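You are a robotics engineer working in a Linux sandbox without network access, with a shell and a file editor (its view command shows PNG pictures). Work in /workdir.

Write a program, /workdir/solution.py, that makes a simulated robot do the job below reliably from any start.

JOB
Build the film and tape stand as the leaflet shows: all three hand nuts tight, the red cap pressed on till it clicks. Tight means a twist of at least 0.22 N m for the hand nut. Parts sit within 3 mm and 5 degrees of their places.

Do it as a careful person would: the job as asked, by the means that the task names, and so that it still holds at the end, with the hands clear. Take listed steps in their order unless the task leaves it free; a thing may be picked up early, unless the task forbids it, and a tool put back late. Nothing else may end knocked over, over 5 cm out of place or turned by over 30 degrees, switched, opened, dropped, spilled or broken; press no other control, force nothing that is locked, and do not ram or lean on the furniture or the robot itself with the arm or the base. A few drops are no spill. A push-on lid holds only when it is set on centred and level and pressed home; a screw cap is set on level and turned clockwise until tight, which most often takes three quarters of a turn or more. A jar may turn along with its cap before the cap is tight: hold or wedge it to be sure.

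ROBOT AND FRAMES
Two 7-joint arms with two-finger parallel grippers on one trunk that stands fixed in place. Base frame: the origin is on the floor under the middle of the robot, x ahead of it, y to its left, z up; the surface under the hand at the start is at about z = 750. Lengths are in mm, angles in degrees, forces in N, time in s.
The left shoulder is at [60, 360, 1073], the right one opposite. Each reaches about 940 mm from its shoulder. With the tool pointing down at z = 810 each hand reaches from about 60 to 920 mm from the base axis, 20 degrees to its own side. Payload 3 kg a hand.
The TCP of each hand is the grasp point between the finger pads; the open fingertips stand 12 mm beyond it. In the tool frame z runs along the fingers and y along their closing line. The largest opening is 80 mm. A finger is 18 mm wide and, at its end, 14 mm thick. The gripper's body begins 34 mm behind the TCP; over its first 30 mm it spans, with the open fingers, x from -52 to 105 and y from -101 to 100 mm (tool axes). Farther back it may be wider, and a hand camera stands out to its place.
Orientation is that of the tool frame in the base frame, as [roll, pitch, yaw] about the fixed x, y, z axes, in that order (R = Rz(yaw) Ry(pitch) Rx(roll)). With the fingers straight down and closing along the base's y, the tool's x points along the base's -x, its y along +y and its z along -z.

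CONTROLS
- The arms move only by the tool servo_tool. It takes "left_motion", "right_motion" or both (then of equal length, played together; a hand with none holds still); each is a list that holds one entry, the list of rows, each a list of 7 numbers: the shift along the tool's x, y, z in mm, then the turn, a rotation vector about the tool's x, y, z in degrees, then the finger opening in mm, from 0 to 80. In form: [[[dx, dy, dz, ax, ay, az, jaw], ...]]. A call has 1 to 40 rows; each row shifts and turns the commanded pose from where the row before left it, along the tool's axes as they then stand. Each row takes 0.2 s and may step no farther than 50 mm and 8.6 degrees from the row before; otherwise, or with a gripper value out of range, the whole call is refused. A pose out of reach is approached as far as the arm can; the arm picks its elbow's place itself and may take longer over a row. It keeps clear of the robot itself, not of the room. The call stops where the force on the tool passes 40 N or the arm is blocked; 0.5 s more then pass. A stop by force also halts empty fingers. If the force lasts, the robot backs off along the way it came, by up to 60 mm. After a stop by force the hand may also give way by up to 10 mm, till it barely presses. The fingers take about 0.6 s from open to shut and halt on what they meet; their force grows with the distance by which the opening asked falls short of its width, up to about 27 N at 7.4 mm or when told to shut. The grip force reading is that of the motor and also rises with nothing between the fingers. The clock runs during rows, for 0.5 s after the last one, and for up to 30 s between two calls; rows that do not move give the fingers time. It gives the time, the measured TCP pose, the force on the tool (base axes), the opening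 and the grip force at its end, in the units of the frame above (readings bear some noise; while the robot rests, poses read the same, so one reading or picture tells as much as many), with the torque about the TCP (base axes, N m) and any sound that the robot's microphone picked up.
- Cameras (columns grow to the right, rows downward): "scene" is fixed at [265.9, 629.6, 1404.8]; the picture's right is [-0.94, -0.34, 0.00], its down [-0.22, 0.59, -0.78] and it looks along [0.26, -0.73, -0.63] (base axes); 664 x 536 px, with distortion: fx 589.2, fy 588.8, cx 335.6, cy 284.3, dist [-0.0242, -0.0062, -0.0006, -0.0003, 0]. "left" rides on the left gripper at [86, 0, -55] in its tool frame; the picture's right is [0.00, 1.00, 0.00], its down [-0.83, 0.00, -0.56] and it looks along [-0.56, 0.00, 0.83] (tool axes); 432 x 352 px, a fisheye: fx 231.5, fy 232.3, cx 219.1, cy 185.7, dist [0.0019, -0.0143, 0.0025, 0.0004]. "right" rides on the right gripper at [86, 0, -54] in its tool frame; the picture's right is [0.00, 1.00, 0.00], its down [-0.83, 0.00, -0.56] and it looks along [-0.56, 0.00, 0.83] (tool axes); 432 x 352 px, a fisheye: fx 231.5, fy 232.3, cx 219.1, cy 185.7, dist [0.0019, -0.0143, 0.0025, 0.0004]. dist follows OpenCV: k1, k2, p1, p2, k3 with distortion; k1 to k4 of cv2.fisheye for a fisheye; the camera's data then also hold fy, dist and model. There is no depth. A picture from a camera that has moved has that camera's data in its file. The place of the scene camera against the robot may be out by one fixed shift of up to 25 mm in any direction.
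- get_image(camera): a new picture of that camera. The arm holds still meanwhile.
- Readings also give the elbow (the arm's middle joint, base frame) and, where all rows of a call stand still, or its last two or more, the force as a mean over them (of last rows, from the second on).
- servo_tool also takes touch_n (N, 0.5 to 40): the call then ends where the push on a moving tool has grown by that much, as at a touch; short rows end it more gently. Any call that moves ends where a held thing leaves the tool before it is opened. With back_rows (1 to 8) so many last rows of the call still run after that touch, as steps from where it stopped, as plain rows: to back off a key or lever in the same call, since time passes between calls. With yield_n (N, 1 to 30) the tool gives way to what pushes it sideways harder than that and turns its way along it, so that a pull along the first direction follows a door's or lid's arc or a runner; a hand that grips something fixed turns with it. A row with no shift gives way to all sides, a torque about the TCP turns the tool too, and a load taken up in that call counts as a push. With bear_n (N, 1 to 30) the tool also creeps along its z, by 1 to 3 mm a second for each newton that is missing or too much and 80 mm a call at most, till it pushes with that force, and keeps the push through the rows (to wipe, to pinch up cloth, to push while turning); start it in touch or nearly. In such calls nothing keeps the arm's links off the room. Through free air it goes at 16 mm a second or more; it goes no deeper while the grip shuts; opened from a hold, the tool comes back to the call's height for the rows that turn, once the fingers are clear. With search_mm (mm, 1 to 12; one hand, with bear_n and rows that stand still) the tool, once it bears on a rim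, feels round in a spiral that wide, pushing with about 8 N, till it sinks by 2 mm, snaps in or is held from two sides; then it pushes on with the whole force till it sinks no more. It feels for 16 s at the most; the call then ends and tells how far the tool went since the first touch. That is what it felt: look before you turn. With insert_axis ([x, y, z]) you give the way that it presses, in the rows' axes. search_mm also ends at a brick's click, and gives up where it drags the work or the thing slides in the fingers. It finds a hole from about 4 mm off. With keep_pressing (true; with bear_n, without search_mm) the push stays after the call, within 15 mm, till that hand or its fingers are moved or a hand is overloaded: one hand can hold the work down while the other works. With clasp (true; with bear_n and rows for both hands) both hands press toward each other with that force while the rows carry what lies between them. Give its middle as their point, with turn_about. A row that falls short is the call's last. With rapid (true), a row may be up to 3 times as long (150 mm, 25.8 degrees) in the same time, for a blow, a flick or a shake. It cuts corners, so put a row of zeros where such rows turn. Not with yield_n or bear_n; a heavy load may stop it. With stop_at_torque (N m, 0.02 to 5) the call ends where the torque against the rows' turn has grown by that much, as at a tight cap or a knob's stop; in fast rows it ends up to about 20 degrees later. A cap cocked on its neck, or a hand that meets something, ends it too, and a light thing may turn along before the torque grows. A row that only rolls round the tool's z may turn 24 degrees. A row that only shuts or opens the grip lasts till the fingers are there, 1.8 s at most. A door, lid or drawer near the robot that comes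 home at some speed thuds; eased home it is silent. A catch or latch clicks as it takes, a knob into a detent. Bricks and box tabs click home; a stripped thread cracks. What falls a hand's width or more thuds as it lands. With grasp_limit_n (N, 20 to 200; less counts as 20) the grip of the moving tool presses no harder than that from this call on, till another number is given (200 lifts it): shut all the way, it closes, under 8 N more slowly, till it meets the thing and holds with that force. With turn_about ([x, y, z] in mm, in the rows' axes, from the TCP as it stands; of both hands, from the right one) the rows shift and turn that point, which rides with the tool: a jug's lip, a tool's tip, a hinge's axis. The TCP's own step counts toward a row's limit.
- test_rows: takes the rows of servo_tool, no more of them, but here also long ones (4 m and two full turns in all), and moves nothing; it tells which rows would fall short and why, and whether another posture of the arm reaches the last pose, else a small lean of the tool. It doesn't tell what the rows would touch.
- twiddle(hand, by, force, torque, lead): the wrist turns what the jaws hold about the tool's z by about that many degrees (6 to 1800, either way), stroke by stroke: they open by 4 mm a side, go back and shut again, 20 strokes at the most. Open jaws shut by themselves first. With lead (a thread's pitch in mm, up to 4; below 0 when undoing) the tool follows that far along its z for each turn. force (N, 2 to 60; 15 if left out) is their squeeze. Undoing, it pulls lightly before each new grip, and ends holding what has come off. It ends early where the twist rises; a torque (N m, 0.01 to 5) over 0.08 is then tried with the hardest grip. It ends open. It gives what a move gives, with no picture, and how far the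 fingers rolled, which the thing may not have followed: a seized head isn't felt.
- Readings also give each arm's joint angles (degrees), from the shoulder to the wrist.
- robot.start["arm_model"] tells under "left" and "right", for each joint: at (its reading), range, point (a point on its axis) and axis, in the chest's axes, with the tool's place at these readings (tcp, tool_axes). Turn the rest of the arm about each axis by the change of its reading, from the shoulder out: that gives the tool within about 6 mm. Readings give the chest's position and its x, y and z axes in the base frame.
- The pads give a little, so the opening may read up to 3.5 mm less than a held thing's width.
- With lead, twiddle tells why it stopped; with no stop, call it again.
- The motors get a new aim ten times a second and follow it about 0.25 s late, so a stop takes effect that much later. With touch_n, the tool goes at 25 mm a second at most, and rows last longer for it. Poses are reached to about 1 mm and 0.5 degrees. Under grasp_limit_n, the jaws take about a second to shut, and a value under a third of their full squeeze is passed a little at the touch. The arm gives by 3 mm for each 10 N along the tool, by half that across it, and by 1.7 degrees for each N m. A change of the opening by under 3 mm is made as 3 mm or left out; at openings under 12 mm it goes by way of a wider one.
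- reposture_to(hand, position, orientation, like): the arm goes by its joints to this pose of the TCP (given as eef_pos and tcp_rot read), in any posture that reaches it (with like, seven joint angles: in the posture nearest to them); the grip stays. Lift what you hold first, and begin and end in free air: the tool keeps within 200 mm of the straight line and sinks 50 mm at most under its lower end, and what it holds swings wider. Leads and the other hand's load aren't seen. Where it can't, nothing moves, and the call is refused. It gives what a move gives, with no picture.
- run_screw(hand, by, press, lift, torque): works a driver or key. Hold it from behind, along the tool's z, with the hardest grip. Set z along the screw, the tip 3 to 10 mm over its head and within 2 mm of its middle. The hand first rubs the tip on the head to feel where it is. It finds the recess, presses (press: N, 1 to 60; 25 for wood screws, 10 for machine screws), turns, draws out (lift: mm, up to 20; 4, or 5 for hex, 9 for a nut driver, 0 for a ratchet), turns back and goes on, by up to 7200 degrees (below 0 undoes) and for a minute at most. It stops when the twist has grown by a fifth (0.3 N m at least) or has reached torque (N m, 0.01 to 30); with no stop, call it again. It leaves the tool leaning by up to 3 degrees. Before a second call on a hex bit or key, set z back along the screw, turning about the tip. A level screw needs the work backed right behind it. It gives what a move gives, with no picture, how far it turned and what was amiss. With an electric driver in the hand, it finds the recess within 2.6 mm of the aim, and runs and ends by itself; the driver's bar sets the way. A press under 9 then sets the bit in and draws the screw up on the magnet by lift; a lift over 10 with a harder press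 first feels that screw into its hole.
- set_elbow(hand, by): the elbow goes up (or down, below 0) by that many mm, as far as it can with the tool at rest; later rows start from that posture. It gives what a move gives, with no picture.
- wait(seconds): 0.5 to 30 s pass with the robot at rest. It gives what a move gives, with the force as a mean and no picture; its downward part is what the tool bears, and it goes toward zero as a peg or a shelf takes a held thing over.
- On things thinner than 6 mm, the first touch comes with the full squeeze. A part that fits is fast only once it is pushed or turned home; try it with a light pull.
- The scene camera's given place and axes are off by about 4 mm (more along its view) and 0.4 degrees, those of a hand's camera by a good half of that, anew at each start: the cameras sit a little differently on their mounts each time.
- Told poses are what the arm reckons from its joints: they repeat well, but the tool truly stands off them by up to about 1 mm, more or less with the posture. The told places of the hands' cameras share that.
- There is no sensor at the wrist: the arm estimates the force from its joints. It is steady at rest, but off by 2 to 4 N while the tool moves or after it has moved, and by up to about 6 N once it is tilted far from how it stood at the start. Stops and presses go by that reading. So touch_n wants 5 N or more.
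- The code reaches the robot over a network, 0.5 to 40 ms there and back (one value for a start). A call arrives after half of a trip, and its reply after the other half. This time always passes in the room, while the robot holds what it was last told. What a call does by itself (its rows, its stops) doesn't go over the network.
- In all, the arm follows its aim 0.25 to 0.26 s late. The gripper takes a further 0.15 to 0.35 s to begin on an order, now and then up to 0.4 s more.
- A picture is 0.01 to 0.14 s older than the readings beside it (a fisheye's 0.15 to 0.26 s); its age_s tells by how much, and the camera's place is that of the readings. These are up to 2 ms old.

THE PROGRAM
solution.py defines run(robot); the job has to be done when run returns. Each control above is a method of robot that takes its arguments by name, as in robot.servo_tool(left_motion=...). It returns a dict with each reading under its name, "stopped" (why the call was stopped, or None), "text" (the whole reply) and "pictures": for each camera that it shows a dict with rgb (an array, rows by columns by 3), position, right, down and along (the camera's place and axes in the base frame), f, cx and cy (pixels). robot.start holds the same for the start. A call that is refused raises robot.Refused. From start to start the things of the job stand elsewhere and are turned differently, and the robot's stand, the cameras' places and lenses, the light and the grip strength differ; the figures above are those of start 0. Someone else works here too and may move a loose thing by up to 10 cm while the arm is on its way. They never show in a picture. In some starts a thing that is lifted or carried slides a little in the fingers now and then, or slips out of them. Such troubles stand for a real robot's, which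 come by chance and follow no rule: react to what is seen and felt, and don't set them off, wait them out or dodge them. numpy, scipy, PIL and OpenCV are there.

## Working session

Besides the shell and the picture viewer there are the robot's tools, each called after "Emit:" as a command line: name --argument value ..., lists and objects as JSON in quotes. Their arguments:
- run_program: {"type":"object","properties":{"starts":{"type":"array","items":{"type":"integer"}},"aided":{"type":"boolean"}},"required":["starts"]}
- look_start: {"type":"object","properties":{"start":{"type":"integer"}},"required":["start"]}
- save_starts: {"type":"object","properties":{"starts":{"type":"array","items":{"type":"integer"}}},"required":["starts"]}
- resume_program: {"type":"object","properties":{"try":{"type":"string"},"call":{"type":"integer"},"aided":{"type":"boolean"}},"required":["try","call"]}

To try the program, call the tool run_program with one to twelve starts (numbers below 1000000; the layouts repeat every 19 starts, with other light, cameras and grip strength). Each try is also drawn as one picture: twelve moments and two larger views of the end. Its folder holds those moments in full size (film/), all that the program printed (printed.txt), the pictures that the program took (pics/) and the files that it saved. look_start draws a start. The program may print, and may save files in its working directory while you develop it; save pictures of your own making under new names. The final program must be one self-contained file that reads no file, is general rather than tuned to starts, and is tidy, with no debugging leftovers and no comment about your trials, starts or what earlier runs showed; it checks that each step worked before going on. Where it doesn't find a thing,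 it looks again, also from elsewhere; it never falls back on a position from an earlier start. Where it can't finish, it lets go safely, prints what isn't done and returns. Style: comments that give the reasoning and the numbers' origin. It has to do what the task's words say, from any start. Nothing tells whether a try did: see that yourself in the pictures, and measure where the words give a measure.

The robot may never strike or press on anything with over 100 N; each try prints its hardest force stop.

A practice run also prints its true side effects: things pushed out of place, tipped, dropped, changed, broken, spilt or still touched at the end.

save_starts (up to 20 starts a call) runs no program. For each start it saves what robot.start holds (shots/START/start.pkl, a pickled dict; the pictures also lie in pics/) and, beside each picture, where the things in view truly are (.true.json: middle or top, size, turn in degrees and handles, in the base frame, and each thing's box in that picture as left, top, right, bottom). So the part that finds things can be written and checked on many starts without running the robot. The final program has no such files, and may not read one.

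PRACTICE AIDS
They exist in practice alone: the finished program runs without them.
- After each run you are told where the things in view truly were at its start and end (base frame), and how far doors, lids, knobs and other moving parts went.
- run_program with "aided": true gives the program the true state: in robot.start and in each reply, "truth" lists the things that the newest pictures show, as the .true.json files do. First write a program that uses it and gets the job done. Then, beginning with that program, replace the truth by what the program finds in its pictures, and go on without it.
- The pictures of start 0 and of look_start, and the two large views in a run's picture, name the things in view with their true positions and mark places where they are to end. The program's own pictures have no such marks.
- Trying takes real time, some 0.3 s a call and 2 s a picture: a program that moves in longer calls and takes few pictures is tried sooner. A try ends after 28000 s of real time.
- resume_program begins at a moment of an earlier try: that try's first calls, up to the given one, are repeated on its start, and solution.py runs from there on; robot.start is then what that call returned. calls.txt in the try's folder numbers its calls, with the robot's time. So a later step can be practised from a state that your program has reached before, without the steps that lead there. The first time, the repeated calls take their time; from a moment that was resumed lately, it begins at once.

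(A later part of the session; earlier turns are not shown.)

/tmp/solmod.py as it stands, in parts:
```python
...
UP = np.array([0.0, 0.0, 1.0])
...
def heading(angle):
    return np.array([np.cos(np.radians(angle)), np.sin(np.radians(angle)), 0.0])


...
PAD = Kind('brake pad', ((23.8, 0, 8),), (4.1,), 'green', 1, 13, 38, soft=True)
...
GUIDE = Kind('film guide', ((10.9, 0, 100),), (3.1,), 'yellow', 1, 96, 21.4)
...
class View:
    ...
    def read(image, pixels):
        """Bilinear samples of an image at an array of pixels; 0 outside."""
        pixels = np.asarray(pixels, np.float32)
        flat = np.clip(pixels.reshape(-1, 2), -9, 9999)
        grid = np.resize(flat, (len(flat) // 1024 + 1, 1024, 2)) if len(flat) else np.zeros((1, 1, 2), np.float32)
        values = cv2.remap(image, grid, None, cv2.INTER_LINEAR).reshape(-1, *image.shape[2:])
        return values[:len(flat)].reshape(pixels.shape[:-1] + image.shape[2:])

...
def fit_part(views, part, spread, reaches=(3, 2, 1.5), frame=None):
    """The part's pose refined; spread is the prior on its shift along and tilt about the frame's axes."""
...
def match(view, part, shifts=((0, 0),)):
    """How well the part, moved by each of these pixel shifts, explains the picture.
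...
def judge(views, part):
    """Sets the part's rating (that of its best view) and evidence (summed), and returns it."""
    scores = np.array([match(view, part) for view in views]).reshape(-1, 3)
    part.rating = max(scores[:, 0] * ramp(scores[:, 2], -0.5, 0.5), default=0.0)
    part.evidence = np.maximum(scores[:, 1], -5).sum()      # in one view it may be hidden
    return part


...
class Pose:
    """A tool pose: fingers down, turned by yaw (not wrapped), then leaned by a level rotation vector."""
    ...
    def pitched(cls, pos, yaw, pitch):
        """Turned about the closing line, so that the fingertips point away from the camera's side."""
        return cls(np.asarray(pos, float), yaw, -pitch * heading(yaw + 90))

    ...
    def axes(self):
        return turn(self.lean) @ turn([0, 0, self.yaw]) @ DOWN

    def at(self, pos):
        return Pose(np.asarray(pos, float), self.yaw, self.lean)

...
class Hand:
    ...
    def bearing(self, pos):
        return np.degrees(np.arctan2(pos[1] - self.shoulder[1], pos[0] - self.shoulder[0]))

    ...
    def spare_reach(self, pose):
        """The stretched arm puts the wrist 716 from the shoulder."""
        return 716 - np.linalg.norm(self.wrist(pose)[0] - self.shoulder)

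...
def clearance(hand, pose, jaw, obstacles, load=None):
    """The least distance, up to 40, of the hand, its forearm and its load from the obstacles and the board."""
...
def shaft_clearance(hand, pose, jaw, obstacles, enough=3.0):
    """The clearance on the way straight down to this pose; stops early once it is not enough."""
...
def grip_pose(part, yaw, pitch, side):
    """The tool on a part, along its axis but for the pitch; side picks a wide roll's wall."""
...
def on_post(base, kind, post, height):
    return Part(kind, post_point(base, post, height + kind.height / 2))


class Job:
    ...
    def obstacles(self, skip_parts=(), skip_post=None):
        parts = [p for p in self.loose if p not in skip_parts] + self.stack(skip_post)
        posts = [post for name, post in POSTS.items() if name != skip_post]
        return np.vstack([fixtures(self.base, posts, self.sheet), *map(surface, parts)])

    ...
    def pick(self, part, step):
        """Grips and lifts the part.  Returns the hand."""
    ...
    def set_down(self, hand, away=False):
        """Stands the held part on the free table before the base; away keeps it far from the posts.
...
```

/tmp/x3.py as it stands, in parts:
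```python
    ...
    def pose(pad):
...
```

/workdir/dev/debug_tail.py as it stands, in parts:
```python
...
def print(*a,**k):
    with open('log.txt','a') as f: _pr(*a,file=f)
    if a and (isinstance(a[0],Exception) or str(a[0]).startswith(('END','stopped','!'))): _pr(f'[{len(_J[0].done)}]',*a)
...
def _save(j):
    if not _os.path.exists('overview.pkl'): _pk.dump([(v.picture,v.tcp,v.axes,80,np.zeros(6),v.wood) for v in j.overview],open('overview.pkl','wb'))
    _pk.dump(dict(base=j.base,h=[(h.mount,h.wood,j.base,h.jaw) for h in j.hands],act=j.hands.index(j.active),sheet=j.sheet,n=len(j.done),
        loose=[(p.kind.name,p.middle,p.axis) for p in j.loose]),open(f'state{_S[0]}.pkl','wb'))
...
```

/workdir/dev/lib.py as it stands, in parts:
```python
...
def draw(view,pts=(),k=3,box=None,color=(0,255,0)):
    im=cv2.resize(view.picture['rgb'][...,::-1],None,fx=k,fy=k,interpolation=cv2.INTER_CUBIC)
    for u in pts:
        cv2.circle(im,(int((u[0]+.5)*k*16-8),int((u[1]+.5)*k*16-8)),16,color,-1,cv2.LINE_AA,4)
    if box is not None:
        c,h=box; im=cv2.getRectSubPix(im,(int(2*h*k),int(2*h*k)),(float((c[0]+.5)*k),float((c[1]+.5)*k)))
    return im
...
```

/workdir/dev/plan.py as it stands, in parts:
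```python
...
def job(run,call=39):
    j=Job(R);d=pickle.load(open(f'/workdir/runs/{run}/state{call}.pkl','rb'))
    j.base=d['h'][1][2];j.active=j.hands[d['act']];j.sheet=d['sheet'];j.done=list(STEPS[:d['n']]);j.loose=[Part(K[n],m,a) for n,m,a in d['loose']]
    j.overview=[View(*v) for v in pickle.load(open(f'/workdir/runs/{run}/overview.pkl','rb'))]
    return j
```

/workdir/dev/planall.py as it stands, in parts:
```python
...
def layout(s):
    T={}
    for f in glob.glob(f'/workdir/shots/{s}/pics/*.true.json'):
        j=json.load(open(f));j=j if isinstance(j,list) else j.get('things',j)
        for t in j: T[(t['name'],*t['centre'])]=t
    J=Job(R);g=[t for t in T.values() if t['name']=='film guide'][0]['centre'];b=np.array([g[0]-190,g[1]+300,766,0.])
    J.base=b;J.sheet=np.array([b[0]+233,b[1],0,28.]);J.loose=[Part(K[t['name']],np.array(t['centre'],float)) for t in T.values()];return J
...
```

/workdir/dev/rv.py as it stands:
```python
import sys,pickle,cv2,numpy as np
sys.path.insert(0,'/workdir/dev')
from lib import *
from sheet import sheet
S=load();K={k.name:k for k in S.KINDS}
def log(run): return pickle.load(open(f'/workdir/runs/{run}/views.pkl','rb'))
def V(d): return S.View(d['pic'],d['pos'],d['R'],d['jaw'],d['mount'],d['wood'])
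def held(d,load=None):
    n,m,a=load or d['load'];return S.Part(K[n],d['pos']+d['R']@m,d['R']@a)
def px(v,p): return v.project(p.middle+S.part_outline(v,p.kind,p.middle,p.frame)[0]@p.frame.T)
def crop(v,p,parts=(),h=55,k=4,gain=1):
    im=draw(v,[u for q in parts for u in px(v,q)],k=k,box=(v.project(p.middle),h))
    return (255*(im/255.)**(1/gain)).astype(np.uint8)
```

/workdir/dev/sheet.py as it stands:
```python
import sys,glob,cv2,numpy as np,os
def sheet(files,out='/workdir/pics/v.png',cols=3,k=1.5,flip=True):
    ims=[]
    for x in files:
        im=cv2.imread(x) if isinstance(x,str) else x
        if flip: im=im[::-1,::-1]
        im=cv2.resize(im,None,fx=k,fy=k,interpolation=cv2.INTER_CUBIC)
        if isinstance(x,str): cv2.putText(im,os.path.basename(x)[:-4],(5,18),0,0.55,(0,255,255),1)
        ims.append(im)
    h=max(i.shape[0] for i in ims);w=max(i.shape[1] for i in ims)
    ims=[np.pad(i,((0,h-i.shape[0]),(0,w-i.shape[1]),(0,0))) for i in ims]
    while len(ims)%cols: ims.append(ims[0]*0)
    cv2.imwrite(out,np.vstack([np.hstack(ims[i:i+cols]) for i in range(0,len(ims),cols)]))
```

```bash
cd /workdir && sed -n 270,520p src/h_job.py; cat dev/build.py; cat dev/planall.py; cat dev/plan.py
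```

```text
        Where there is no room, it goes back to where it came from.
        """
        kind, obstacles = hand.load.kind, self.obstacles()
        options = []
        for gap, y in itertools.product((45, 85, 125), range(-280, 281, 40)):
            spot = on_base(self.base, [-PLATE[0] - gap - kind.radius, y, TABLE_Z - PLATE_Z])
            room = (np.linalg.norm(obstacles[:, :2] - spot[:2], axis=1)).min() - kind.radius
            if room > 35 and self.plain(spot, kind.radius + 8):
                cost = (-0.2 * gap - 0.1 * y * hand.sign if away else 0.03 * abs(y)) + 0.3 * max(0, 90 - room)
                options += [(cost, holding_upright(hand.load, spot, yaw)) for yaw in hand.yaws(spot, 21)]
        choice = best_pose(hand, options, opening(kind), obstacles)
        rest = choice.pose if choice else self.source
        self.travel(hand, rest.raised(25))
        foot = rest.to_world(hand.load).foot
        hand.measure_load()
        if choice:
            rest = holding_upright(hand.load, foot, rest.yaw)
        hand.move(rest.raised(9), step=10)
        hand.move(rest.raised(-3), step=1.5, touch_n=TOUCH - 2)
        self.loose.append(hand.held)
        hand.let_go(hover_over(hand.aim, kind).pos[2], opening(kind))

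    def fetch(self, step):
        """Returns a hand that holds a part for this step nearly upright and can reach its post."""
        kind = step[0]
        for _ in range(4):
            parts = [p for p in self.loose if p.kind is kind]
            if not parts:
                raise Trouble(f'no {kind.name} is in sight')
            costs = [getattr(self.choose_hand(p, step), 'cost', 1e3) for p in parts]
            hand = self.pick(parts[int(np.argmin(costs))], step)
            if angle_between(hand.load.axis, -UP) < 6 and self.choose_place(hand, hand.load, step):
                return hand
            self.set_down(hand)
        raise Trouble(f'no good grip on the {kind.name}')

    # ----- putting a part on its post -----

    def foot_height(self, hand):
        return hand.held.foot[2] - self.base[2]

    def off_post(self, hand, post):
        return np.linalg.norm((hand.held.foot - post_point(self.base, post, 0))[:2])

    def centre_pad(self, hand):
        """Brings the pad's bore right over the post's tip.  Tells if it did.

        The grip pinches the soft bore, so the pad goes on only as it is let go, and tips off if it
        is a millimetre out.  Centred, it takes the bevelled tip in and lies 0.8 lower than beside it.
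        """
        over = hand.aim

        def touch(aside):
            hand.move(hand.aim.at_height(over.pos[2]), over.at(over.pos + aside * over.axes[:, 1]), rest=1)
            hand.move(hand.aim.raised(-11), step=1, touch_n=TOUCH - 2)
            return hand.pose.pos[2]

        beside = touch(3.5), touch(-3.5)
        for _ in range(5 if np.ptp(beside) < 0.45 else 0):
            if touch(0) > np.mean(beside) - 0.6:
                hand.move(rest=3, bear_n=TOUCH, search_mm=3)
            if hand.pose.pos[2] <= np.mean(beside) - 0.6:
                return hand.width > EMPTY
        return False

    def lower(self, hand, step):
        """Lowers the held part along its post as far as it goes, or as the palm allows.  Tells if it got there.

        It can catch on the post's tip and on ledges in its bore; there it is felt free.
        """
        kind, post, height = step
        # A nut meets its thread 7 over its place, and the cap its catch 2 over it.
        seat = height + {NUT: 7, CAP: 2}.get(kind, 0)

        def short(margin):      # where the palm stops it, a part slides on by itself
            return min(self.foot_height(hand) - seat + margin, hand.pose.pos[2] - self.base[2] - POSTS[post][3] + PALM)

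        for _ in range(6):
            hand.move(hand.aim.raised(-short(3)), step=3, touch_n=TOUCH)
            if short(0) > 3:    # it may just have slid in the fingers, and feeling round would then drag the base
                self.follow_base(hand, hand.measure_load())
            if short(0) <= 3:
                return True
            caught = hand.pose.pos[2]
            if self.off_post(hand, post) < 4:
                hand.move(rest=3, bear_n=TOUCH, search_mm=4)
            if self.off_post(hand, post) > 4 or hand.pose.pos[2] > caught - 1.5:
                break
            if short(0) <= 3:
                return True
        return False

    def put_on(self, hand, step):
        """Threads the held part on its post."""
        kind, post, _ = step
        top = POSTS[post][3]
        for _ in range(4):
            choice = self.choose_place(hand, hand.load, step)
            if choice is None:
                break
            self.travel(hand, holding_upright(hand.load, post_point(self.base, post, top + 16), choice.pose.yaw))
            if not self.follow_base(hand, hand.measure_load()):
                self.refind_base(hand)
                continue
            hand.move(holding_upright(hand.load, post_point(self.base, post, top + 5), choice.pose.yaw), step=8, rest=1)
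            if self.centre_pad(hand) if kind is PAD else self.lower(hand, step):
                return
            hand.move(hand.aim.raised(top + 16 - self.foot_height(hand)), step=10)
        raise Trouble(f'the {kind.name} does not go on its post')

    def regrip(self, step, rise):
        """Takes hold of a part that hangs on its post this far over its place, and works it down."""
        kind, post, height = step
        part = on_post(self.base, kind, post, height + rise)
        load = grip_pose(part, 0, 0, 1).to_tool(part)
        choices = [self.choose_place(hand, load, (kind, post, height + rise)) for hand in self.hands]
        choice = min(filter(None, choices), key=lambda c: c.cost + 3 * (c.hand is not self.active), default=None)
        if choice is None or height + rise + kind.grip < POSTS[post][3] - PALM:
            raise Trouble(f'no hand gets at the {kind.name} on its post')
        self.travel(choice.hand, choice.pose.at_height(self.base[2] + POSTS[post][3] + 40), jaw=opening(kind))
        self.grasp(choice.hand, part, choice.pose)
        self.lower(choice.hand, step)

    def leave_post(self, hand, step):
        """Lets go and rises clear of part and post."""
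        kind, post, _ = step
        top = max(hand.pose.pos[2] + kind.height - kind.grip, self.base[2] + POSTS[post][3])
        hand.let_go(top + 40, release(kind))

    def press_cap(self, hand, step):
        """Presses the cap ever harder with the shut fingertips until it clicks: 5 to about 25 N by the job's text.

        In the grip it would slide up at about 22 N.
        """
        kind, post, height = step
        over = hand.aim.at(post_point(self.base, post, height + kind.height + 22))
        hand.move(jaw=0)
        hand.move(over, step=10, rest=1)
        hand.move(over.raised(-12), step=2, touch_n=TOUCH)
        for force in (13, 20, 26, 30):
            if not hand.clicked:
                hand.move(rest=6, bear_n=force)
        hand.move(over.raised(25), step=10)
        return hand.clicked

    def tighten(self, hand):
        """Runs the nut down its 1.25 mm thread, about six turns, to a twist well over the 0.22 N m asked."""
        for _ in range(5):
            stopped = hand.twiddle(by=1800, force=20, lead=1.25, torque=0.3)['stopped']
            if stopped:
                return 'twist' in stopped
        return False

    def height_on_post(self, step):
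        """Looks at the post from up to three sides; returns how far over its place the part sits, or None."""
        kind, post, height = step
        hand, top = self.active, POSTS[post][3]
        over = post_point(self.base, post, max(top, height + kind.height) + 40)
        for yaw in (hand.aim.yaw, *hand.bearing(over) + hand.sign * np.array([40, -60])):
            view = self.look_from(hand, over - 60 * heading(yaw), yaw)
            self.follow_base(hand, view)
            parts = [judge([view], on_post(self.base, kind, post, z)) for z in np.arange(height, top + 3, 2.0)]
            best = judge([view], fit_part([view], max(parts, key=lambda p: p.evidence), (0.4, 0.4, 4, 0.5, 0.5)))
            if best.rating > 0.6:
                return best.foot[2] - self.base[2] - height
        return None

    # ----- the steps -----

    def free_hand(self, step):
        """After trouble: lets a held part go where it is safe, on its post or on the table."""
        hand, (kind, post, _) = self.active, step
        hand.move(rest=3)
        if hand.load and hand.width > EMPTY:
            threaded = self.off_post(hand, post) < 4 and self.foot_height(hand) < POSTS[post][3] - 4
            if not (threaded and hand.load.kind is kind):
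                self.set_down(hand)
                return
        hand.let_go(max(hand.pose.pos[2], self.base[2] + 200), release(kind))

    def work(self, step, rise):
        """Puts the step's part on, or works it down if it hangs by this rise.  Tells if it was made fast."""
        kind = step[0]
        if rise is None:
            self.put_on(self.fetch(step), step)
        else:
            self.regrip(step, rise)
        tight = kind is not NUT or self.tighten(self.active)
        self.leave_post(self.active, step)
        return self.press_cap(self.active, step) if kind is CAP else tight

    def mount(self, step):
        """One step of the leaflet.  A look at the post decides whether it is done, or where to take it up again."""
        kind = step[0]
        rise, troubled, fast = None, False, kind not in (NUT, CAP)
        for hand in self.hands:
            hand.clicked = False
        for attempt in range(7):
            try:
                if troubled:
                    self.free_hand(step)
                    troubled = False
                if attempt:
                    rise = self.height_on_post(step)
                if fast and rise is not None and rise < 3:      # the job's 3 mm; parts that are home read up to 1.6
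                    return
                if rise is None and (attempt or self.missing(kind)):
                    self.survey()
                    if attempt and self.missing(kind):      # its twin must not go on top of it
                        raise Trouble(f'a {kind.name} is lost')
                fast = self.work(step, rise)
            except Trouble as trouble:
                print(trouble)
                troubled = True
        raise Trouble(f'the {kind.name} is not home on its post')

    def build(self):
        self.begin()
        for step in STEPS[len(self.done):]:
            self.mount(step)
            self.done.append(step)
        self.park(self.active)

    def give_up(self):
        """Sets down what is still held, on the free table or else right below, and rises."""
        hand = self.active
        if hand is not None and hand.load:
            try:
                self.free_hand(STEPS[len(self.done)])
            except Trouble:
                hand.move(hand.aim.raised(TABLE_Z - hand.held.foot[2]), step=4, touch_n=TOUCH)
                hand.let_go(PLATE_Z + 200, opening(hand.load.kind))


def run(robot):
    job = Job(robot)
    try:
        job.build()
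    except (Trouble, robot.Refused) as trouble:
        job.give_up()
        print(f'stopped, as {trouble}; not done:')
        for kind, post, _ in STEPS[len(job.done):]:
            print(f'  the {kind.name} on the {post} post')
import glob,sys
src=''.join(open(f).read() for f in sorted(glob.glob('/workdir/src/*.py')))
if 'final' not in sys.argv: src+=open('/workdir/dev/debug_tail.py').read()
for extra in sys.argv[1:]:
    if extra.endswith('.py'): src+=open(extra).read()
    if '@' in extra:
        run,call=extra.split('@');src+=f'\nJob.begin=lambda j:_restore(j,"{run}",{call})\n'
    if extra.startswith('n='): src+=f'\nSTEPS=STEPS[:{extra[2:]}]\n'
open('/workdir/solution.py','w').write(src);compile(src,'s','exec');print(src.count('\n'),'lines')
from plan import *
import json,time,glob
def layout(s):
    T={}
    for f in glob.glob(f'/workdir/shots/{s}/pics/*.true.json'):
        j=json.load(open(f));j=j if isinstance(j,list) else j.get('things',j)
        for t in j: T[(t['name'],*t['centre'])]=t
    J=Job(R);g=[t for t in T.values() if t['name']=='film guide'][0]['centre'];b=np.array([g[0]-190,g[1]+300,766,0.])
    J.base=b;J.sheet=np.array([b[0]+233,b[1],0,28.]);J.loose=[Part(K[t['name']],np.array(t['centre'],float)) for t in T.values()];return J
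out=[]
def note(c,kind,tag=''):
    if c.cost>14 or tag: out.append(f"{tag}{kind.name.split()[-1]}:{c.hand.side[0]}({c.cost:.0f},y{c.pose.yaw:.0f},p{np.linalg.norm(c.pose.lean):.0f},s{c.hand.spare_reach(c.pose):.0f})")
def pick(j,part,step):
    for _ in range(5):
        c=j.choose_hand(part,step)
        if c: break
        j.clear_way(part)
    note(c,part.kind,'' if step else 'CLEAR ');h=c.hand;j.active=h;h.aim=h.pose=j.source=c.pose;h.load=c.pose.to_tool(part);j.loose.remove(part);return h
def travel(j,h,g,jaw=None): h.aim=h.pose=g
def move(h,*g,**o):
    if g: h.aim=h.pose=g[-1]
Job.pick=pick;Job.travel=travel;Hand.move=move;Hand.measure_load=lambda h:None;Job.plain=lambda j,s,r:True
_sd=Job.set_down
def sd(j,h,away=False):
    _sd(j,h,away);p=j.loose[-1];p.middle=p.middle+3*UP;out.append(f'down{(p.middle-j.base[:3])[:2].round()}')
Job.set_down=sd
if __name__=='__main__':
  for s in map(int,sys.argv[1:]) if sys.argv[1:] else range(19):
    J=layout(s);out.clear();t0=time.time()
    try:
        for step in STEPS:
            h=J.fetch(step);c=J.choose_place(h,h.load,step)
            if c.cost>14: note(c,step[0],'place ')
            h.aim=c.pose;h.load=None;J.done.append(step)
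    except Trouble as t: out.append('FAIL '+str(t))
    print(s,f'{time.time()-t0:.0f}s',' '.join(out))
from rv import *
from solmod import *
np.set_printoptions(precision=1,suppress=True,linewidth=200)
class R:
    start={s+k:v for s,g in(('left',1),('right',-1)) for k,v in (('_eef_pos',[400,430*g,1070]),('_tcp_rot',[180,0,180]),('_joint angles',[0]*7),('_gripper_width',80))}
def job(run,call=39):
    j=Job(R);d=pickle.load(open(f'/workdir/runs/{run}/state{call}.pkl','rb'))
    j.base=d['h'][1][2];j.active=j.hands[d['act']];j.sheet=d['sheet'];j.done=list(STEPS[:d['n']]);j.loose=[Part(K[n],m,a) for n,m,a in d['loose']]
    j.overview=[View(*v) for v in pickle.load(open(f'/workdir/runs/{run}/overview.pkl','rb'))]
    return j
```

```bash
cd /workdir && ls shots/8/pics shots/7/pics && cat /tmp/x3.py && cat dev/debug_tail.py
```

```text
shots/7/pics:
000_left.json
000_left.png
000_left.true.json
000_right.json
000_right.png
000_right.true.json
000_scene.json
000_scene.png
000_scene.true.json

shots/8/pics:
000_left.json
000_left.png
000_left.true.json
000_right.json
000_right.png
000_right.true.json
000_scene.json
000_scene.png
000_scene.true.json
def build(self):
    self.begin();_save(self)
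    pad=[p for p in self.loose if p.kind is PAD][0];h=self.hands[1];print('!',_f(pad))
    def pose(pad):
        opts=[]
        for pitch in (0,14,20,26,-14,-20,-26,-32):
            for yaw in h.yaws(pad.middle,5):
                for side in (1,-1):
                    p=Pose.pitched(np.zeros(3),yaw,pitch)
                    tip=p.axes@[-9*np.sign(pitch)*np.sign(1),side*45,12]
                    tip=min((p.axes@[s*9,side*45,12] for s in (1,-1)),key=lambda t:t[2])
                    opts.append((abs(pitch)*.2,p.at(pad.middle+4*UP-13*heading(h.bearing(pad.middle))-tip)))
        return best_pose(h,opts,80,self.obstacles(skip_parts=(pad,)))
    for depth in (1.0,2.5):
        c=pose(pad);print('!',c.cost,c.pose)
        self.travel(h,c.pose.raised(40),jaw=80);v=h.look()
        fit=judge([v],fit_part([v],slide(v,pad,6),(3,3,1,.1,.1),(5,3,2,1.5)));print('!',_f(fit))
        goal=c.pose.at(c.pose.pos+fit.middle-pad.middle);pad.middle=fit.middle
        h.move(goal.raised(8),step=8,rest=1);r=h.move(goal.raised(-5),step=1.5,touch_n=6);print('!',h.pose.pos-goal.pos,r['right_force'])
        r=h.move(h.aim.raised(-depth),rest=2);print('!',h.pose.pos-goal.pos,r['right_force'])
        for k in range(2):
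            r=h.move(h.aim.at(h.aim.pos+[-12,-5,0]),step=3,rest=0);print('!',h.pose.pos-goal.pos,r['right_force'],r['stopped'])
        h.move(h.aim.raised(40),step=10,rest=2);v=h.look()
        fit=judge([v],fit_part([v],slide(v,pad,35),(3,3,1,.1,.1),(5,3,2,1.5)));print('!',_f(fit));pad.middle=fit.middle
Job.build=build


# ======== DEV ONLY ========
import pickle as _pk, time as _tm, traceback as _tb, os as _os
np.set_printoptions(precision=1, suppress=True, linewidth=220)
_J=[0];_LOG=[];_S=[0];_T=[0,0];_N=[0]
_pr=print
def print(*a,**k):
    with open('log.txt','a') as f: _pr(*a,file=f)
    if a and (isinstance(a[0],Exception) or str(a[0]).startswith(('END','stopped','!'))): _pr(f'[{len(_J[0].done)}]',*a)
def _f(p): return f'{p.kind.name} m={p.middle} ax={np.round(p.axis*57.3,1)[:2]} r={p.rating:.2f}'
_mv=Hand.move
def _move(self,*g,**o):
    r=_mv(self,*g,**o);_T[0]=r['time_s']
    if o.get('touch_n') or o.get('bear_n') or r['stopped'] or r.get('heard') or not g:
        print(f"    {self.side[0]} t={r['time_s']:.0f} c{_N[0]} {'touch' if o.get('touch_n') else 'search' if o.get('search_mm') else 'bear' if o.get('bear_n') else 'move' if g else 'jaw'} {self.pose.pos} y{self.pose.yaw:.0f} F{np.array(r[self.side+'_force'])} w{self.width} g{r[self.side+'_gripper_force']}",(r['stopped'] or '')[-60:],r.get('heard') or '')
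    return r
Hand.move=_move
_tw=Hand.twiddle
def _twid(self,**o):
    r=_tw(self,**o);print(f"    twiddle t={r['time_s']:.0f} c{_N[0]}",self.pose.pos,r.get('fingers rolled'),r.get('strokes'),r[self.side+'_wrist_torque'],r['stopped'],r.get('heard') or '');return r
Hand.twiddle=_twid
_lk=Hand.look
def _look(self):
    v=_lk(self);v.n=len(_LOG)
    _LOG.append(dict(side=self.side,pic=v.picture,pos=v.tcp,R=v.axes,jaw=self.width,mount=self.mount,wood=self.wood,base=_J[0].base,done=len(_J[0].done),call=_N[0],
        load=self.load and (self.load.kind.name,self.load.middle.copy(),self.load.axis.copy()),truth=getattr(self.robot,'last_truth',None)))
    return v
Hand.look=_look
_ini=Job.__init__
def _init(s,r): _ini(s,r);_J[0]=s
Job.__init__=_init
def _wrap(name,show,Job=Job):
    f=getattr(Job,name)
    def g(self,*a,**k):
        r=f(self,*a,**k);show(self,r,*a);return r
    setattr(Job,name,g)
_wrap('begin',lambda j,r:print('BEGIN',j.base,[h.mount for h in j.hands],j.sheet,len(j.loose),'c',_N[0]))
_wrap('survey',lambda j,r:print('SURVEY',len(j.loose),'of',sum(j.wanted().values()),[k.name for k in KINDS if j.missing(k)],'\n   ',[(p.kind.name,*p.middle.round().astype(int).tolist()) for p in j.loose]))
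_wrap('approach',lambda j,r,p,s:print(f'  grip v{len(_LOG)-1} {r[0].side} {_f(p)} tcp={r[1].pos} yaw={r[1].yaw:.0f} lean={r[1].lean[:2]} spare={r[0].spare_reach(r[1]):.0f}'))
_wrap('measure_load',lambda h,v:print(f'  load v{v.n} foot={h.load.foot} ax={np.round(h.load.axis*57.3,1)[:2]} r={judge([v],h.held).rating:.2f}'),Hand)
_wrap('follow_base',lambda j,r,h,v:print(f'  base v{v.n}',j.base.round(1),'' if r else 'LOST'))
_wrap('height_on_post',lambda j,r,s:print('RISE',r and round(r,1)))
_wrap('set_down',lambda j,r,h:print('SETDOWN',_f(j.loose[-1])))
_mt=Job.mount
def _mount(self,step,*a):
    print(f'STEP {len(self.done)} {step[0].name} {step[1]} t={_T[0]:.0f} c{_N[0]} cpu={_tm.process_time():.0f} resume@{_S[0]}');_save(self);return _mt(self,step,*a)
Job.mount=_mount
def _save(j):
    if not _os.path.exists('overview.pkl'): _pk.dump([(v.picture,v.tcp,v.axes,80,np.zeros(6),v.wood) for v in j.overview],open('overview.pkl','wb'))
    _pk.dump(dict(base=j.base,h=[(h.mount,h.wood,j.base,h.jaw) for h in j.hands],act=j.hands.index(j.active),sheet=j.sheet,n=len(j.done),
        loose=[(p.kind.name,p.middle,p.axis) for p in j.loose]),open(f'state{_S[0]}.pkl','wb'))
def _restore(j,run,call):
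    d=_pk.load(open(f'/workdir/runs/{run}/state{call}.pkl','rb'));K={k.name:k for k in KINDS};_N[0]=_S[0]=call
    for h,v in zip(j.hands,d['h']): h.mount,h.wood,j.base,h.jaw=v
    j.active=j.hands[d['act']];j.sheet=d['sheet'];j.done=list(STEPS[:d['n']]);j.loose=[Part(K[n],m,a) for n,m,a in d['loose']]
    j.overview=[View(*v) for v in _pk.load(open(f'/workdir/runs/{run}/overview.pkl','rb'))]
class _Rob:
    def __init__(s,r): s._r=r
    def __getattr__(s,n):
        a=getattr(s._r,n)
        if n in('servo_tool','get_image','twiddle','test_rows','wait','reposture_to','set_elbow'):
            def f(**k):
                _N[0]+=1;r=a(**k)
                if n!='get_image': _S[0]=_N[0]
                if n=='get_image': s.last_truth=r.get('truth')
                return r
            return f
        return a
_run=run
def run(robot):
    try: _run(_Rob(robot))
    except Exception: _tb.print_exc(file=__import__('sys').stdout)
    finally: _pk.dump(_LOG,open('views.pkl','wb'));print('END t',_T[0],'calls',_N[0],'pics',len(_LOG),'cpu',round(_tm.process_time()))
```

Emit:
look_start --start 27

```text
time_s: 0.0
left_eef_pos: [630.9, 203.9, 1026.3]
left_tcp_rot: [-180.0, 0.0, -180.0]
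left_force: [0.0, 0.0, 0.0]
left_wrist_torque: [0.0, 0.0, 0.0]
left_gripper_width: 80.1
left_gripper_force: 0.1
left_joint angles: [10.9, 9.9, 4.6, 112.6, -0.9, 57.5, 16.0]
left_elbow: [192.1, 327.9, 1369.8]
right_eef_pos: [468.8, -233.3, 1051.0]
right_tcp_rot: [-179.9, 0.1, -180.0]
right_force: [0.0, 0.0, 0.0]
right_wrist_torque: [0.0, 0.0, 0.0]
right_gripper_width: 80.1
right_gripper_force: 0.1
right_joint angles: [10.1, -19.5, 6.9, 142.5, 2.7, 56.9, 15.1]
right_elbow: [30.1, -355.1, 1398.0]
chest position: [0.1, -0.2, 1073.0]
chest axes: [[1.0, -0.0002, 0.0], [0.0002, 1.0, 0.0], [0.0, 0.0, 1.0]]
pictures: runs/029_start27/pics/000_scene.png, runs/029_start27/pics/000_right.png, runs/029_start27/pics/000_left.png
```

View /workdir/runs/029_start27/pics/000_scene.png

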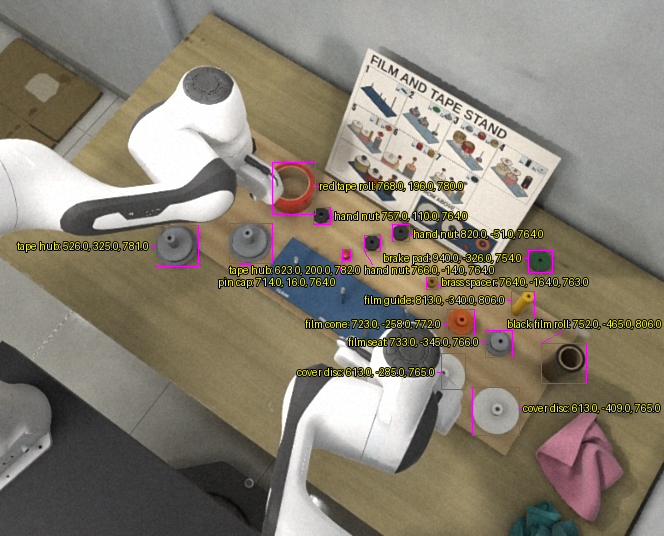

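```bash
cd /workdir && cat > /tmp/l8.py <<'E'
from planall import *
for s in (7,8):
    J=layout(s);print(s,J.base)
    for p in sorted(J.loose,key=lambda p:p.middle[1]): print('  ',p.kind.name,p.middle,p.middle-J.base[:3])
E
dev/py /tmp/l8.py; cat runs/028_start46/log.txt | head -20
```

```text
7 [623.  10. 766.   0.]
   cover disc [ 611. -384.  765.] [ -12. -394.   -1.]
   black film roll [ 725. -384.  806.] [ 102. -394.   40.]
   film seat [ 844. -372.  766.] [ 221. -382.    0.]
   film guide [ 813. -290.  806.] [ 190. -300.   40.]
   brake pad [ 901. -259.  754.] [ 278. -269.  -12.]
   cover disc [ 516. -234.  763.] [-107. -244.   -3.]
   film cone [ 723. -208.  772.] [ 100. -218.    6.]
   pin cap [ 776. -105.  764.] [ 153. -115.   -2.]
   brass spacer [760. -34. 763.] [137. -44.  -3.]
   hand nut [715.   2. 764.] [92. -8. -2.]
   hand nut [820.  61. 764.] [197.  51.  -2.]
   hand nut [779. 139. 764.] [156. 129.  -2.]
   red tape roll [768. 246. 780.] [145. 236.  14.]
   tape hub [594. 304. 782.] [-29. 294.  16.]
   clear tape roll [739. 399. 780.] [116. 389.  14.]
   tape hub [586. 439. 782.] [-37. 429.  16.]
8 [623. -40. 766.   0.]
   black film roll [ 752. -465.  806.] [ 129. -425.   40.]
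   cover disc [ 613. -409.  765.] [ -10. -369.   -1.]
   film seat [ 733. -345.  766.] [ 110. -305.    0.]
   film guide [ 813. -340.  806.] [ 190. -300.   40.]
   brake pad [ 940. -326.  754.] [ 317. -286.  -12.]
   cover disc [ 613. -285.  765.] [ -10. -245.   -1.]
   film cone [ 723. -258.  772.] [ 100. -218.    6.]
   brass spacer [ 764. -164.  763.] [ 141. -124.   -3.]
   hand nut [820. -51. 764.] [197. -11.  -2.]
   hand nut [766. -14. 764.] [143.  26.  -2.]
   pin cap [714.  16. 764.] [91. 56. -2.]
   hand nut [757. 110. 764.] [134. 150.  -2.]
   red tape roll [768. 196. 780.] [145. 236.  14.]
   tape hub [623. 200. 782.] [  0. 240.  16.]
   tape hub [526. 325. 781.] [-97. 365.  15.]
   clear tape roll [732. 349. 780.] [109. 389.  14.]
BEGIN [623.1 -41.4 765.8  -0.2] [array([-0.5, -0.9, -1.6,  0.1, -0.1, -0. ]), array([ 0.5,  2.7, -2.9,  0.3, -0. , -0.1])] [857.7 -40.9   0.   27.6] 16 c 40
! brake pad m=[ 940.3 -328.   754.2] ax=[1.1 0.4] r=1.19
END t 59.5 calls 40 pics 19 cpu 7
```

```bash
cd /workdir && cat > /tmp/l8b.py <<'E'
from planall import *
J=job('028_start46');h=J.hands[1]
pad=[p for p in J.loose if p.kind is PAD][0]
for p in J.loose: print(p.kind.name,p.middle,round(p.tilt,1))
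for skip in ((),('film guide',),('film guide','black film roll'),('film guide','black film roll','film seat'),('film guide','black film roll','film seat','film cone')):
    obs=J.obstacles(skip_parts=[pad]+[p for p in J.loose if p.kind.name in skip])
    res=[]
    for pitch in (14,20,-20,-23,-26,-29,-32,-35,-38,-41,-44):
        for yaw in list(range(-20,50,6))+list(range(160,208,4)):
            for side in (1,-1):
              for short in (4,13):
                p=Pose.pitched(np.zeros(3),yaw,pitch)
                tip=min((p.axes@[s*9,side*47,12] for s in (1,-1)),key=lambda t:t[2])
                q=p.at(pad.middle+4*UP-short*heading(h.bearing(pad.middle))-tip)
                if h.spare_reach(q)>=0: res.append((round(shaft_clearance(h,q,80,obs),1),pitch,yaw,side,short,round(h.spare_reach(q))))
    print(skip,sorted(res)[::-1][:5])
# offset grips
obs=J.obstacles(skip_parts=J.loose);res=[]
for pitch in (20,22,-32,-35,-38,-41,-44):
    for yaw in list(range(10,60,5))+list(range(180,216,5)):
        for short,off in itertools.product((0,6,12),(0,13)):
            q=grip_pose(pad,yaw,pitch,1);hd=heading(yaw if pitch>0 else yaw-180);lf=np.cross(UP,hd)
            q=q.at(q.pos-short*hd-off*lf)
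            if h.spare_reach(q)>=-4: res.append((round(clearance(h,q,80,obs),1),pitch,yaw,short,off,round(h.spare_reach(q))))
print(sorted(res)[::-1][:15])
E
dev/py /tmp/l8b.py
```

```text
red tape roll [767.9 196.5 778.6] 0.5
tape hub [622.9 200.5 780.6] 0.7
cover disc [ 613.1 -285.7  765. ] 0.9
cover disc [ 613.  -409.7  765. ] 0.8
black film roll [ 752.7 -468.   804.2] 0.9
clear tape roll [731.5 349.7 779.6] 0.2
film cone [ 723.2 -259.1  772.1] 1.0
film seat [ 733.2 -346.3  765.5] 0.0
tape hub [525.4 325.8 779.2] 5.3
hand nut [757.4 109.9 762.8] 0.5
hand nut [766.1 -14.4 763.1] 0.7
film guide [ 813.1 -341.7  806. ] 0.6
hand nut [820.3 -51.7 762.8] 0.5
brass spacer [ 764.5 -165.6  761.6] 0.7
pin cap [713.8  15.7 762.1] 0.5
brake pad [ 940.3 -328.   754.2] 1.2
() [(np.float64(2.6), -29, 184, -1, 13, 2), (np.float64(-1.0), -23, 168, -1, 13, 1), (np.float64(-1.0), -23, 164, -1, 13, 3), (np.float64(-1.0), -23, 160, -1, 13, 5), (np.float64(-1.0), -26, 176, -1, 13, 2)]
('film guide',) [(np.float64(17.9), -26, 176, -1, 13, 2), (np.float64(15.1), -26, 172, -1, 13, 5), (np.float64(13.5), -29, 172, -1, 4, 2), (np.float64(13.4), -29, 172, -1, 13, 11), (np.float64(12.3), -23, 168, -1, 13, 1)]
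('film guide', 'black film roll') [(np.float64(21.7), -35, 192, -1, 13, 4), (np.float64(21.7), -35, 188, -1, 13, 8), (np.float64(21.4), -32, 188, -1, 13, 3), (np.float64(21.1), -35, 184, -1, 13, 12), (np.float64(20.9), -32, 184, -1, 13, 7)]
('film guide', 'black film roll', 'film seat') [(np.float64(21.7), -35, 192, -1, 13, 4), (np.float64(21.7), -35, 188, -1, 13, 8), (np.float64(21.4), -32, 188, -1, 13, 3), (np.float64(21.1), -35, 184, -1, 13, 12), (np.float64(20.9), -32, 184, -1, 13, 7)]
('film guide', 'black film roll', 'film seat', 'film cone') [(np.float64(21.7), -35, 192, -1, 13, 4), (np.float64(21.7), -35, 188, -1, 13, 8), (np.float64(21.4), -32, 188, -1, 13, 3), (np.float64(21.1), -35, 184, -1, 13, 12), (np.float64(20.9), -32, 184, -1, 13, 7)]
[(np.float64(11.3), -38, 215, 12, 0, 0), (np.float64(9.7), -35, 215, 12, 0, -3), (np.float64(9.0), -41, 215, 12, 0, 3), (np.float64(9.0), -41, 210, 12, 13, 1), (np.float64(8.1), -41, 215, 6, 0, -1), (np.float64(7.6), -38, 210, 12, 13, -2), (np.float64(6.5), -41, 210, 12, 0, 8), (np.float64(5.4), -38, 210, 12, 0, 5), (np.float64(5.4), -44, 215, 12, 13, -2), (np.float64(5.4), -44, 215, 12, 0, 6), (np.float64(5.4), -44, 215, 6, 0, 1), (np.float64(5.4), -44, 210, 12, 13, 4), (np.float64(5.4), -44, 210, 12, 0, 10), (np.float64(5.4), -44, 210, 6, 13, -1), (np.float64(5.2), -44, 215, 0, 0, -3)]
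```

```bash
cd /workdir && python3 - <<'E'
s=open('/tmp/x3.py').read()
s=s.replace("    def pose(pad):","    self.set_down(self.pick([p for p in self.loose if p.kind is GUIDE][0],None),away=True);_save(self);print('! saved',_S[0])\n    def pose(pad):")
s=s.replace("side*45","side*47")
open('/tmp/x3.py','w').write(s)
E
python3 dev/build.py /tmp/x3.py 028_start46@39
```

```text
1636 lines
```

Emit:
resume_program --try "028_start46" --call 39 --aided true

```text
start 46: the program ran to its end; ended at 109 s after 32 calls; force stops 0; side effects: none; picture: runs/030_start46/film.png
truly, at the start (base frame, mm): tape hub middle [623.0, 200.0, 782.0], turned -90.0 degrees; clear tape roll middle [732.0, 349.0, 780.0], turned -166.0 degrees; cover disc middle [613.0, -285.0, 765.0], turned -90.0 degrees; tape hub middle [526.0, 325.0, 781.0], turned -58.0 degrees; red tape roll middle [768.0, 196.0, 780.0], turned -90.0 degrees; cover disc middle [613.0, -409.0, 765.0], turned -90.0 degrees; brake pad middle [940.0, -326.0, 754.0], turned 131.0 degrees; film seat middle [733.0, -345.0, 766.0], turned -90.0 degrees; black film roll middle [752.0, -465.0, 806.0], turned 77.0 degrees; film cone middle [723.0, -258.0, 772.0], turned -90.0 degrees; brass spacer middle [764.0, -164.0, 763.0], turned -7.0 degrees; film guide middle [813.0, -340.0, 806.0], turned -90.0 degrees; pin cap middle [714.0, 16.0, 764.0], turned -25.0 degrees; hand nut middle [757.0, 110.0, 764.0], turned 159.0 degrees; hand nut middle [766.0, -14.0, 764.0], turned -80.0 degrees; hand nut middle [820.0, -51.0, 764.0], turned -90.0 degrees
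truly, at the end (base frame, mm): tape hub middle [623.0, 200.0, 782.0], turned -90.0 degrees; clear tape roll middle [732.0, 349.0, 780.0], turned -166.0 degrees; cover disc middle [613.0, -285.0, 765.0], turned -90.0 degrees; tape hub middle [526.0, 325.0, 781.0], turned -58.0 degrees; red tape roll middle [768.0, 196.0, 780.0], turned -90.0 degrees; cover disc middle [613.0, -409.0, 765.0], turned -90.0 degrees; brake pad middle [895.0, -345.0, 754.0], turned 131.0 degrees; film seat middle [733.0, -345.0, 766.0], turned -90.0 degrees; black film roll middle [752.0, -465.0, 806.0], turned 77.0 degrees; film cone middle [723.0, -258.0, 772.0], turned -90.0 degrees; brass spacer middle [764.0, -164.0, 763.0], turned -7.0 degrees; film guide middle [426.0, -319.0, 800.0], turned -86.0 degrees; pin cap middle [714.0, 16.0, 764.0], turned -25.0 degrees; hand nut middle [757.0, 110.0, 764.0], turned 159.0 degrees; hand nut middle [766.0, -14.0, 764.0], turned -80.0 degrees; hand nut middle [820.0, -51.0, 764.0], turned -90.0 degrees
[0] ! brake pad m=[ 940.3 -328.   754.2] ax=[1.1 0.4] r=0.00
[0] ! saved 52
[0] ! 24.54792975210472 Pose(pos=array([ 924.5, -375.4,  772.9]), yaw=np.float64(173.08350086451225), lean=array([ -3.1, -25.8,   0. ]))
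[0] ! brake pad m=[ 939.9 -327.7  754.1] ax=[1.1 0.4] r=1.13
[0] ! [ 0.6 -0.3 -1.3] [-0.2, 0.6, 2.4]
[0] ! [ 1.   0.  -1.8] [-2.8, 1.3, 5.0]
[0] ! [-10.4  -4.1  -1.7] [2.9, 2.8, 3.5] None
[0] ! [-22.1  -9.3  -1.8] [1.4, 2.3, 3.4] None
[0] ! brake pad m=[ 917.5 -337.6  753.8] ax=[1.1 0.4] r=1.15
[0] ! 5.291371259611171 Pose(pos=array([ 897.1, -384.4,  772.6]), yaw=np.float64(167.4966840895321), lean=array([ -5.6, -25.4,   0. ]))
[0] ! brake pad m=[ 917.2 -337.5  753.7] ax=[1.1 0.4] r=1.16
[0] ! [ 0.8  0.2 -0.3] [-1.9, 1.2, -0.5]
[0] ! [ 0.8 -0.2 -0.8] [-0.2, 0.1, 2.4]
[0] ! [-10.7  -4.6  -0.9] [0.3, 1.9, 4.6] None
[0] ! [-23.   -9.4  -0.9] [-0.6, 1.2, 3.6] None
[0] ! brake pad m=[ 894.8 -346.5  753.5] ax=[1.1 0.4] r=1.18
[0] END t 109.0 calls 71 pics 7 cpu 3
```

```bash
cd /workdir && grep -n -B6 -A3 "RISE 162" runs/025_start45/log.txt runs/025_start45/printed.txt 2>/dev/null | cut -c1-220 | head -40; cat dev/rv.py dev/show.py dev/ed.py
```

```text
runs/025_start45/log.txt-10-SURVEY 16 of 16 [] 
runs/025_start45/log.txt-11-    [('red tape roll', 769, 245, 779), ('tape hub', 595, 303, 781), ('cover disc', 610, -381, 765), ('tape hub', 587, 438, 781), ('clear tape roll', 739, 398, 780), ('black film roll', 725, -3
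runs/025_start45/log.txt-12-no hand gets at the brake pad
runs/025_start45/log.txt-13-    l t=104 c63 jaw [ 602.2  351.8 1011.2] y-0 F[ 1.   0.8 -0.5] w80.0 g0.0  
runs/025_start45/log.txt-14-    l t=106 c64 jaw [ 602.2  351.8 1011.2] y-0 F[ 1.   0.8 -0.5] w80.0 g0.1  
runs/025_start45/log.txt-15-  base v28 [623.2   9.6 766.   -0.1] 
runs/025_start45/log.txt:16:RISE 162.9
runs/025_start45/log.txt-17-    l t=115 c70 touch [ 639.1 -119.   941.6] y-0 F[ 0.3  0.5 -0.2] w69.0 g0.0  
runs/025_start45/log.txt-18-    l t=118 c71 jaw [ 639.  -119.   941.6] y-0 F[ 0.2  0.5 -0.2] w0.0 g12.4  
runs/025_start45/log.txt-19-    l t=119 c72 jaw [ 639.1 -119.   941.6] y-0 F[ 0.3  0.5 -0.2] w69.4 g0.1  
import sys,pickle,cv2,numpy as np
sys.path.insert(0,'/workdir/dev')
from lib import *
from sheet import sheet
S=load();K={k.name:k for k in S.KINDS}
def log(run): return pickle.load(open(f'/workdir/runs/{run}/views.pkl','rb'))
def V(d): return S.View(d['pic'],d['pos'],d['R'],d['jaw'],d['mount'],d['wood'])
def held(d,load=None):
    n,m,a=load or d['load'];return S.Part(K[n],d['pos']+d['R']@m,d['R']@a)
def px(v,p): return v.project(p.middle+S.part_outline(v,p.kind,p.middle,p.frame)[0]@p.frame.T)
def crop(v,p,parts=(),h=55,k=4,gain=1):
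    im=draw(v,[u for q in parts for u in px(v,q)],k=k,box=(v.project(p.middle),h))
    return (255*(im/255.)**(1/gain)).astype(np.uint8)
import sys,pickle,cv2,numpy as np
sys.path.insert(0,'/workdir/dev')
from sheet import sheet
run=sys.argv[1];L=pickle.load(open(f'/workdir/runs/{run}/views.pkl','rb'))
idx=[int(x) for x in sys.argv[2].split(',')]
crop=len(sys.argv)>3
ims=[]
for i in idx:
    im=L[i]['pic']['rgb'][...,::-1].copy()
    if crop: im=im[110:330,110:330].copy()
    k=float(sys.argv[3]) if crop else 1.2
    im=cv2.resize(im,None,fx=k,fy=k,interpolation=cv2.INTER_CUBIC)[::-1,::-1].copy()
    cv2.putText(im,f'v{i}',(5,18),0,0.6,(0,255,255),2);ims.append(im)
sheet(ims,cols=3,k=1,flip=False)
def sub(path,old,new,count=1):
    p='/workdir/src/'+path;s=open(p).read()
    assert s.count(old)>=1,(path,old[:60])
    assert count!=1 or s.count(old)==1,(path,'ambiguous',old[:60])
    open(p,'w').write(s.replace(old,new))
def between(path,a,b,new):
    p='/workdir/src/'+path;s=open(p).read()
    i=s.index(a);j=s.index(b,i+1) if b else len(s)
    open(p,'w').write(s[:i]+new+s[j:])
```

```bash
cd /workdir && cat > /tmp/fp.py <<'E'
from plan import *
L=log('025_start45');d=L[28];v=V(d);b=d['base']
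parts=[judge([v],on_post(b,PAD,'film',z)) for z in np.arange(0,162.5,2.0)]
best=judge([v],fit_part([v],max(parts,key=lambda p:p.evidence),(0.4,0.4,4,0.5,0.5)))
print(best.foot,best.rating,best.evidence,match(v,best))
sheet([draw(v,px(v,best),k=2)],cols=1,k=1)
E
dev/py /tmp/fp.py; cat dev/lib.py | head -40
```

```text
[ 636.4 -115.8  928.3] 0.4756738963922286 -4.105654505087994 (array([0.5]), array([-4.1]), array([1.]))
import glob,pickle,numpy as np,cv2,sys,types
def load(upto='z'):
    src=''.join(open(f).read() for f in sorted(glob.glob('/workdir/src/*.py')) if f.split('/')[-1][0]<=upto)
    open('/tmp/solmod.py','w').write(src)
    sys.path.insert(0,'/tmp'); import importlib,solmod; return importlib.reload(solmod)
STARTS=[19,21,22,24,26,27,32,37]
def data(s): return pickle.load(open(f'/workdir/runs/013_start{s}/data.pkl','rb'))
def draw(view,pts=(),k=3,box=None,color=(0,255,0)):
    im=cv2.resize(view.picture['rgb'][...,::-1],None,fx=k,fy=k,interpolation=cv2.INTER_CUBIC)
    for u in pts:
        cv2.circle(im,(int((u[0]+.5)*k*16-8),int((u[1]+.5)*k*16-8)),16,color,-1,cv2.LINE_AA,4)
    if box is not None:
        c,h=box; im=cv2.getRectSubPix(im,(int(2*h*k),int(2*h*k)),(float((c[0]+.5)*k),float((c[1]+.5)*k)))
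    return im
def prepared(S,s,cache={}):
    D=data(s);out={}
    for side in('left','right'):
        vs=[v for v in D['views'] if v['side']==side]
        for v in vs: v['V']=S.View(v['pic'],v['pos'],v['R'],v['jaw'],np.zeros(6),np.array([.15,.3,0]))
        cal=[v['V'] for v in vs if v['tag']=='cal']
        b0=S.rough_base(cal);b,m,q=S.calibrate(cal,b0);w=S.wood_tint(cal,b)
        for v in vs: v['V'].set_mount(m);v['V'].set_wood(w)
        out[side]=dict(b0=b0,b=b,m=m,q=q,w=w,nb=sum(S.rough_base([c]) is not None for c in cal))
    D['cal']=out;return D
```

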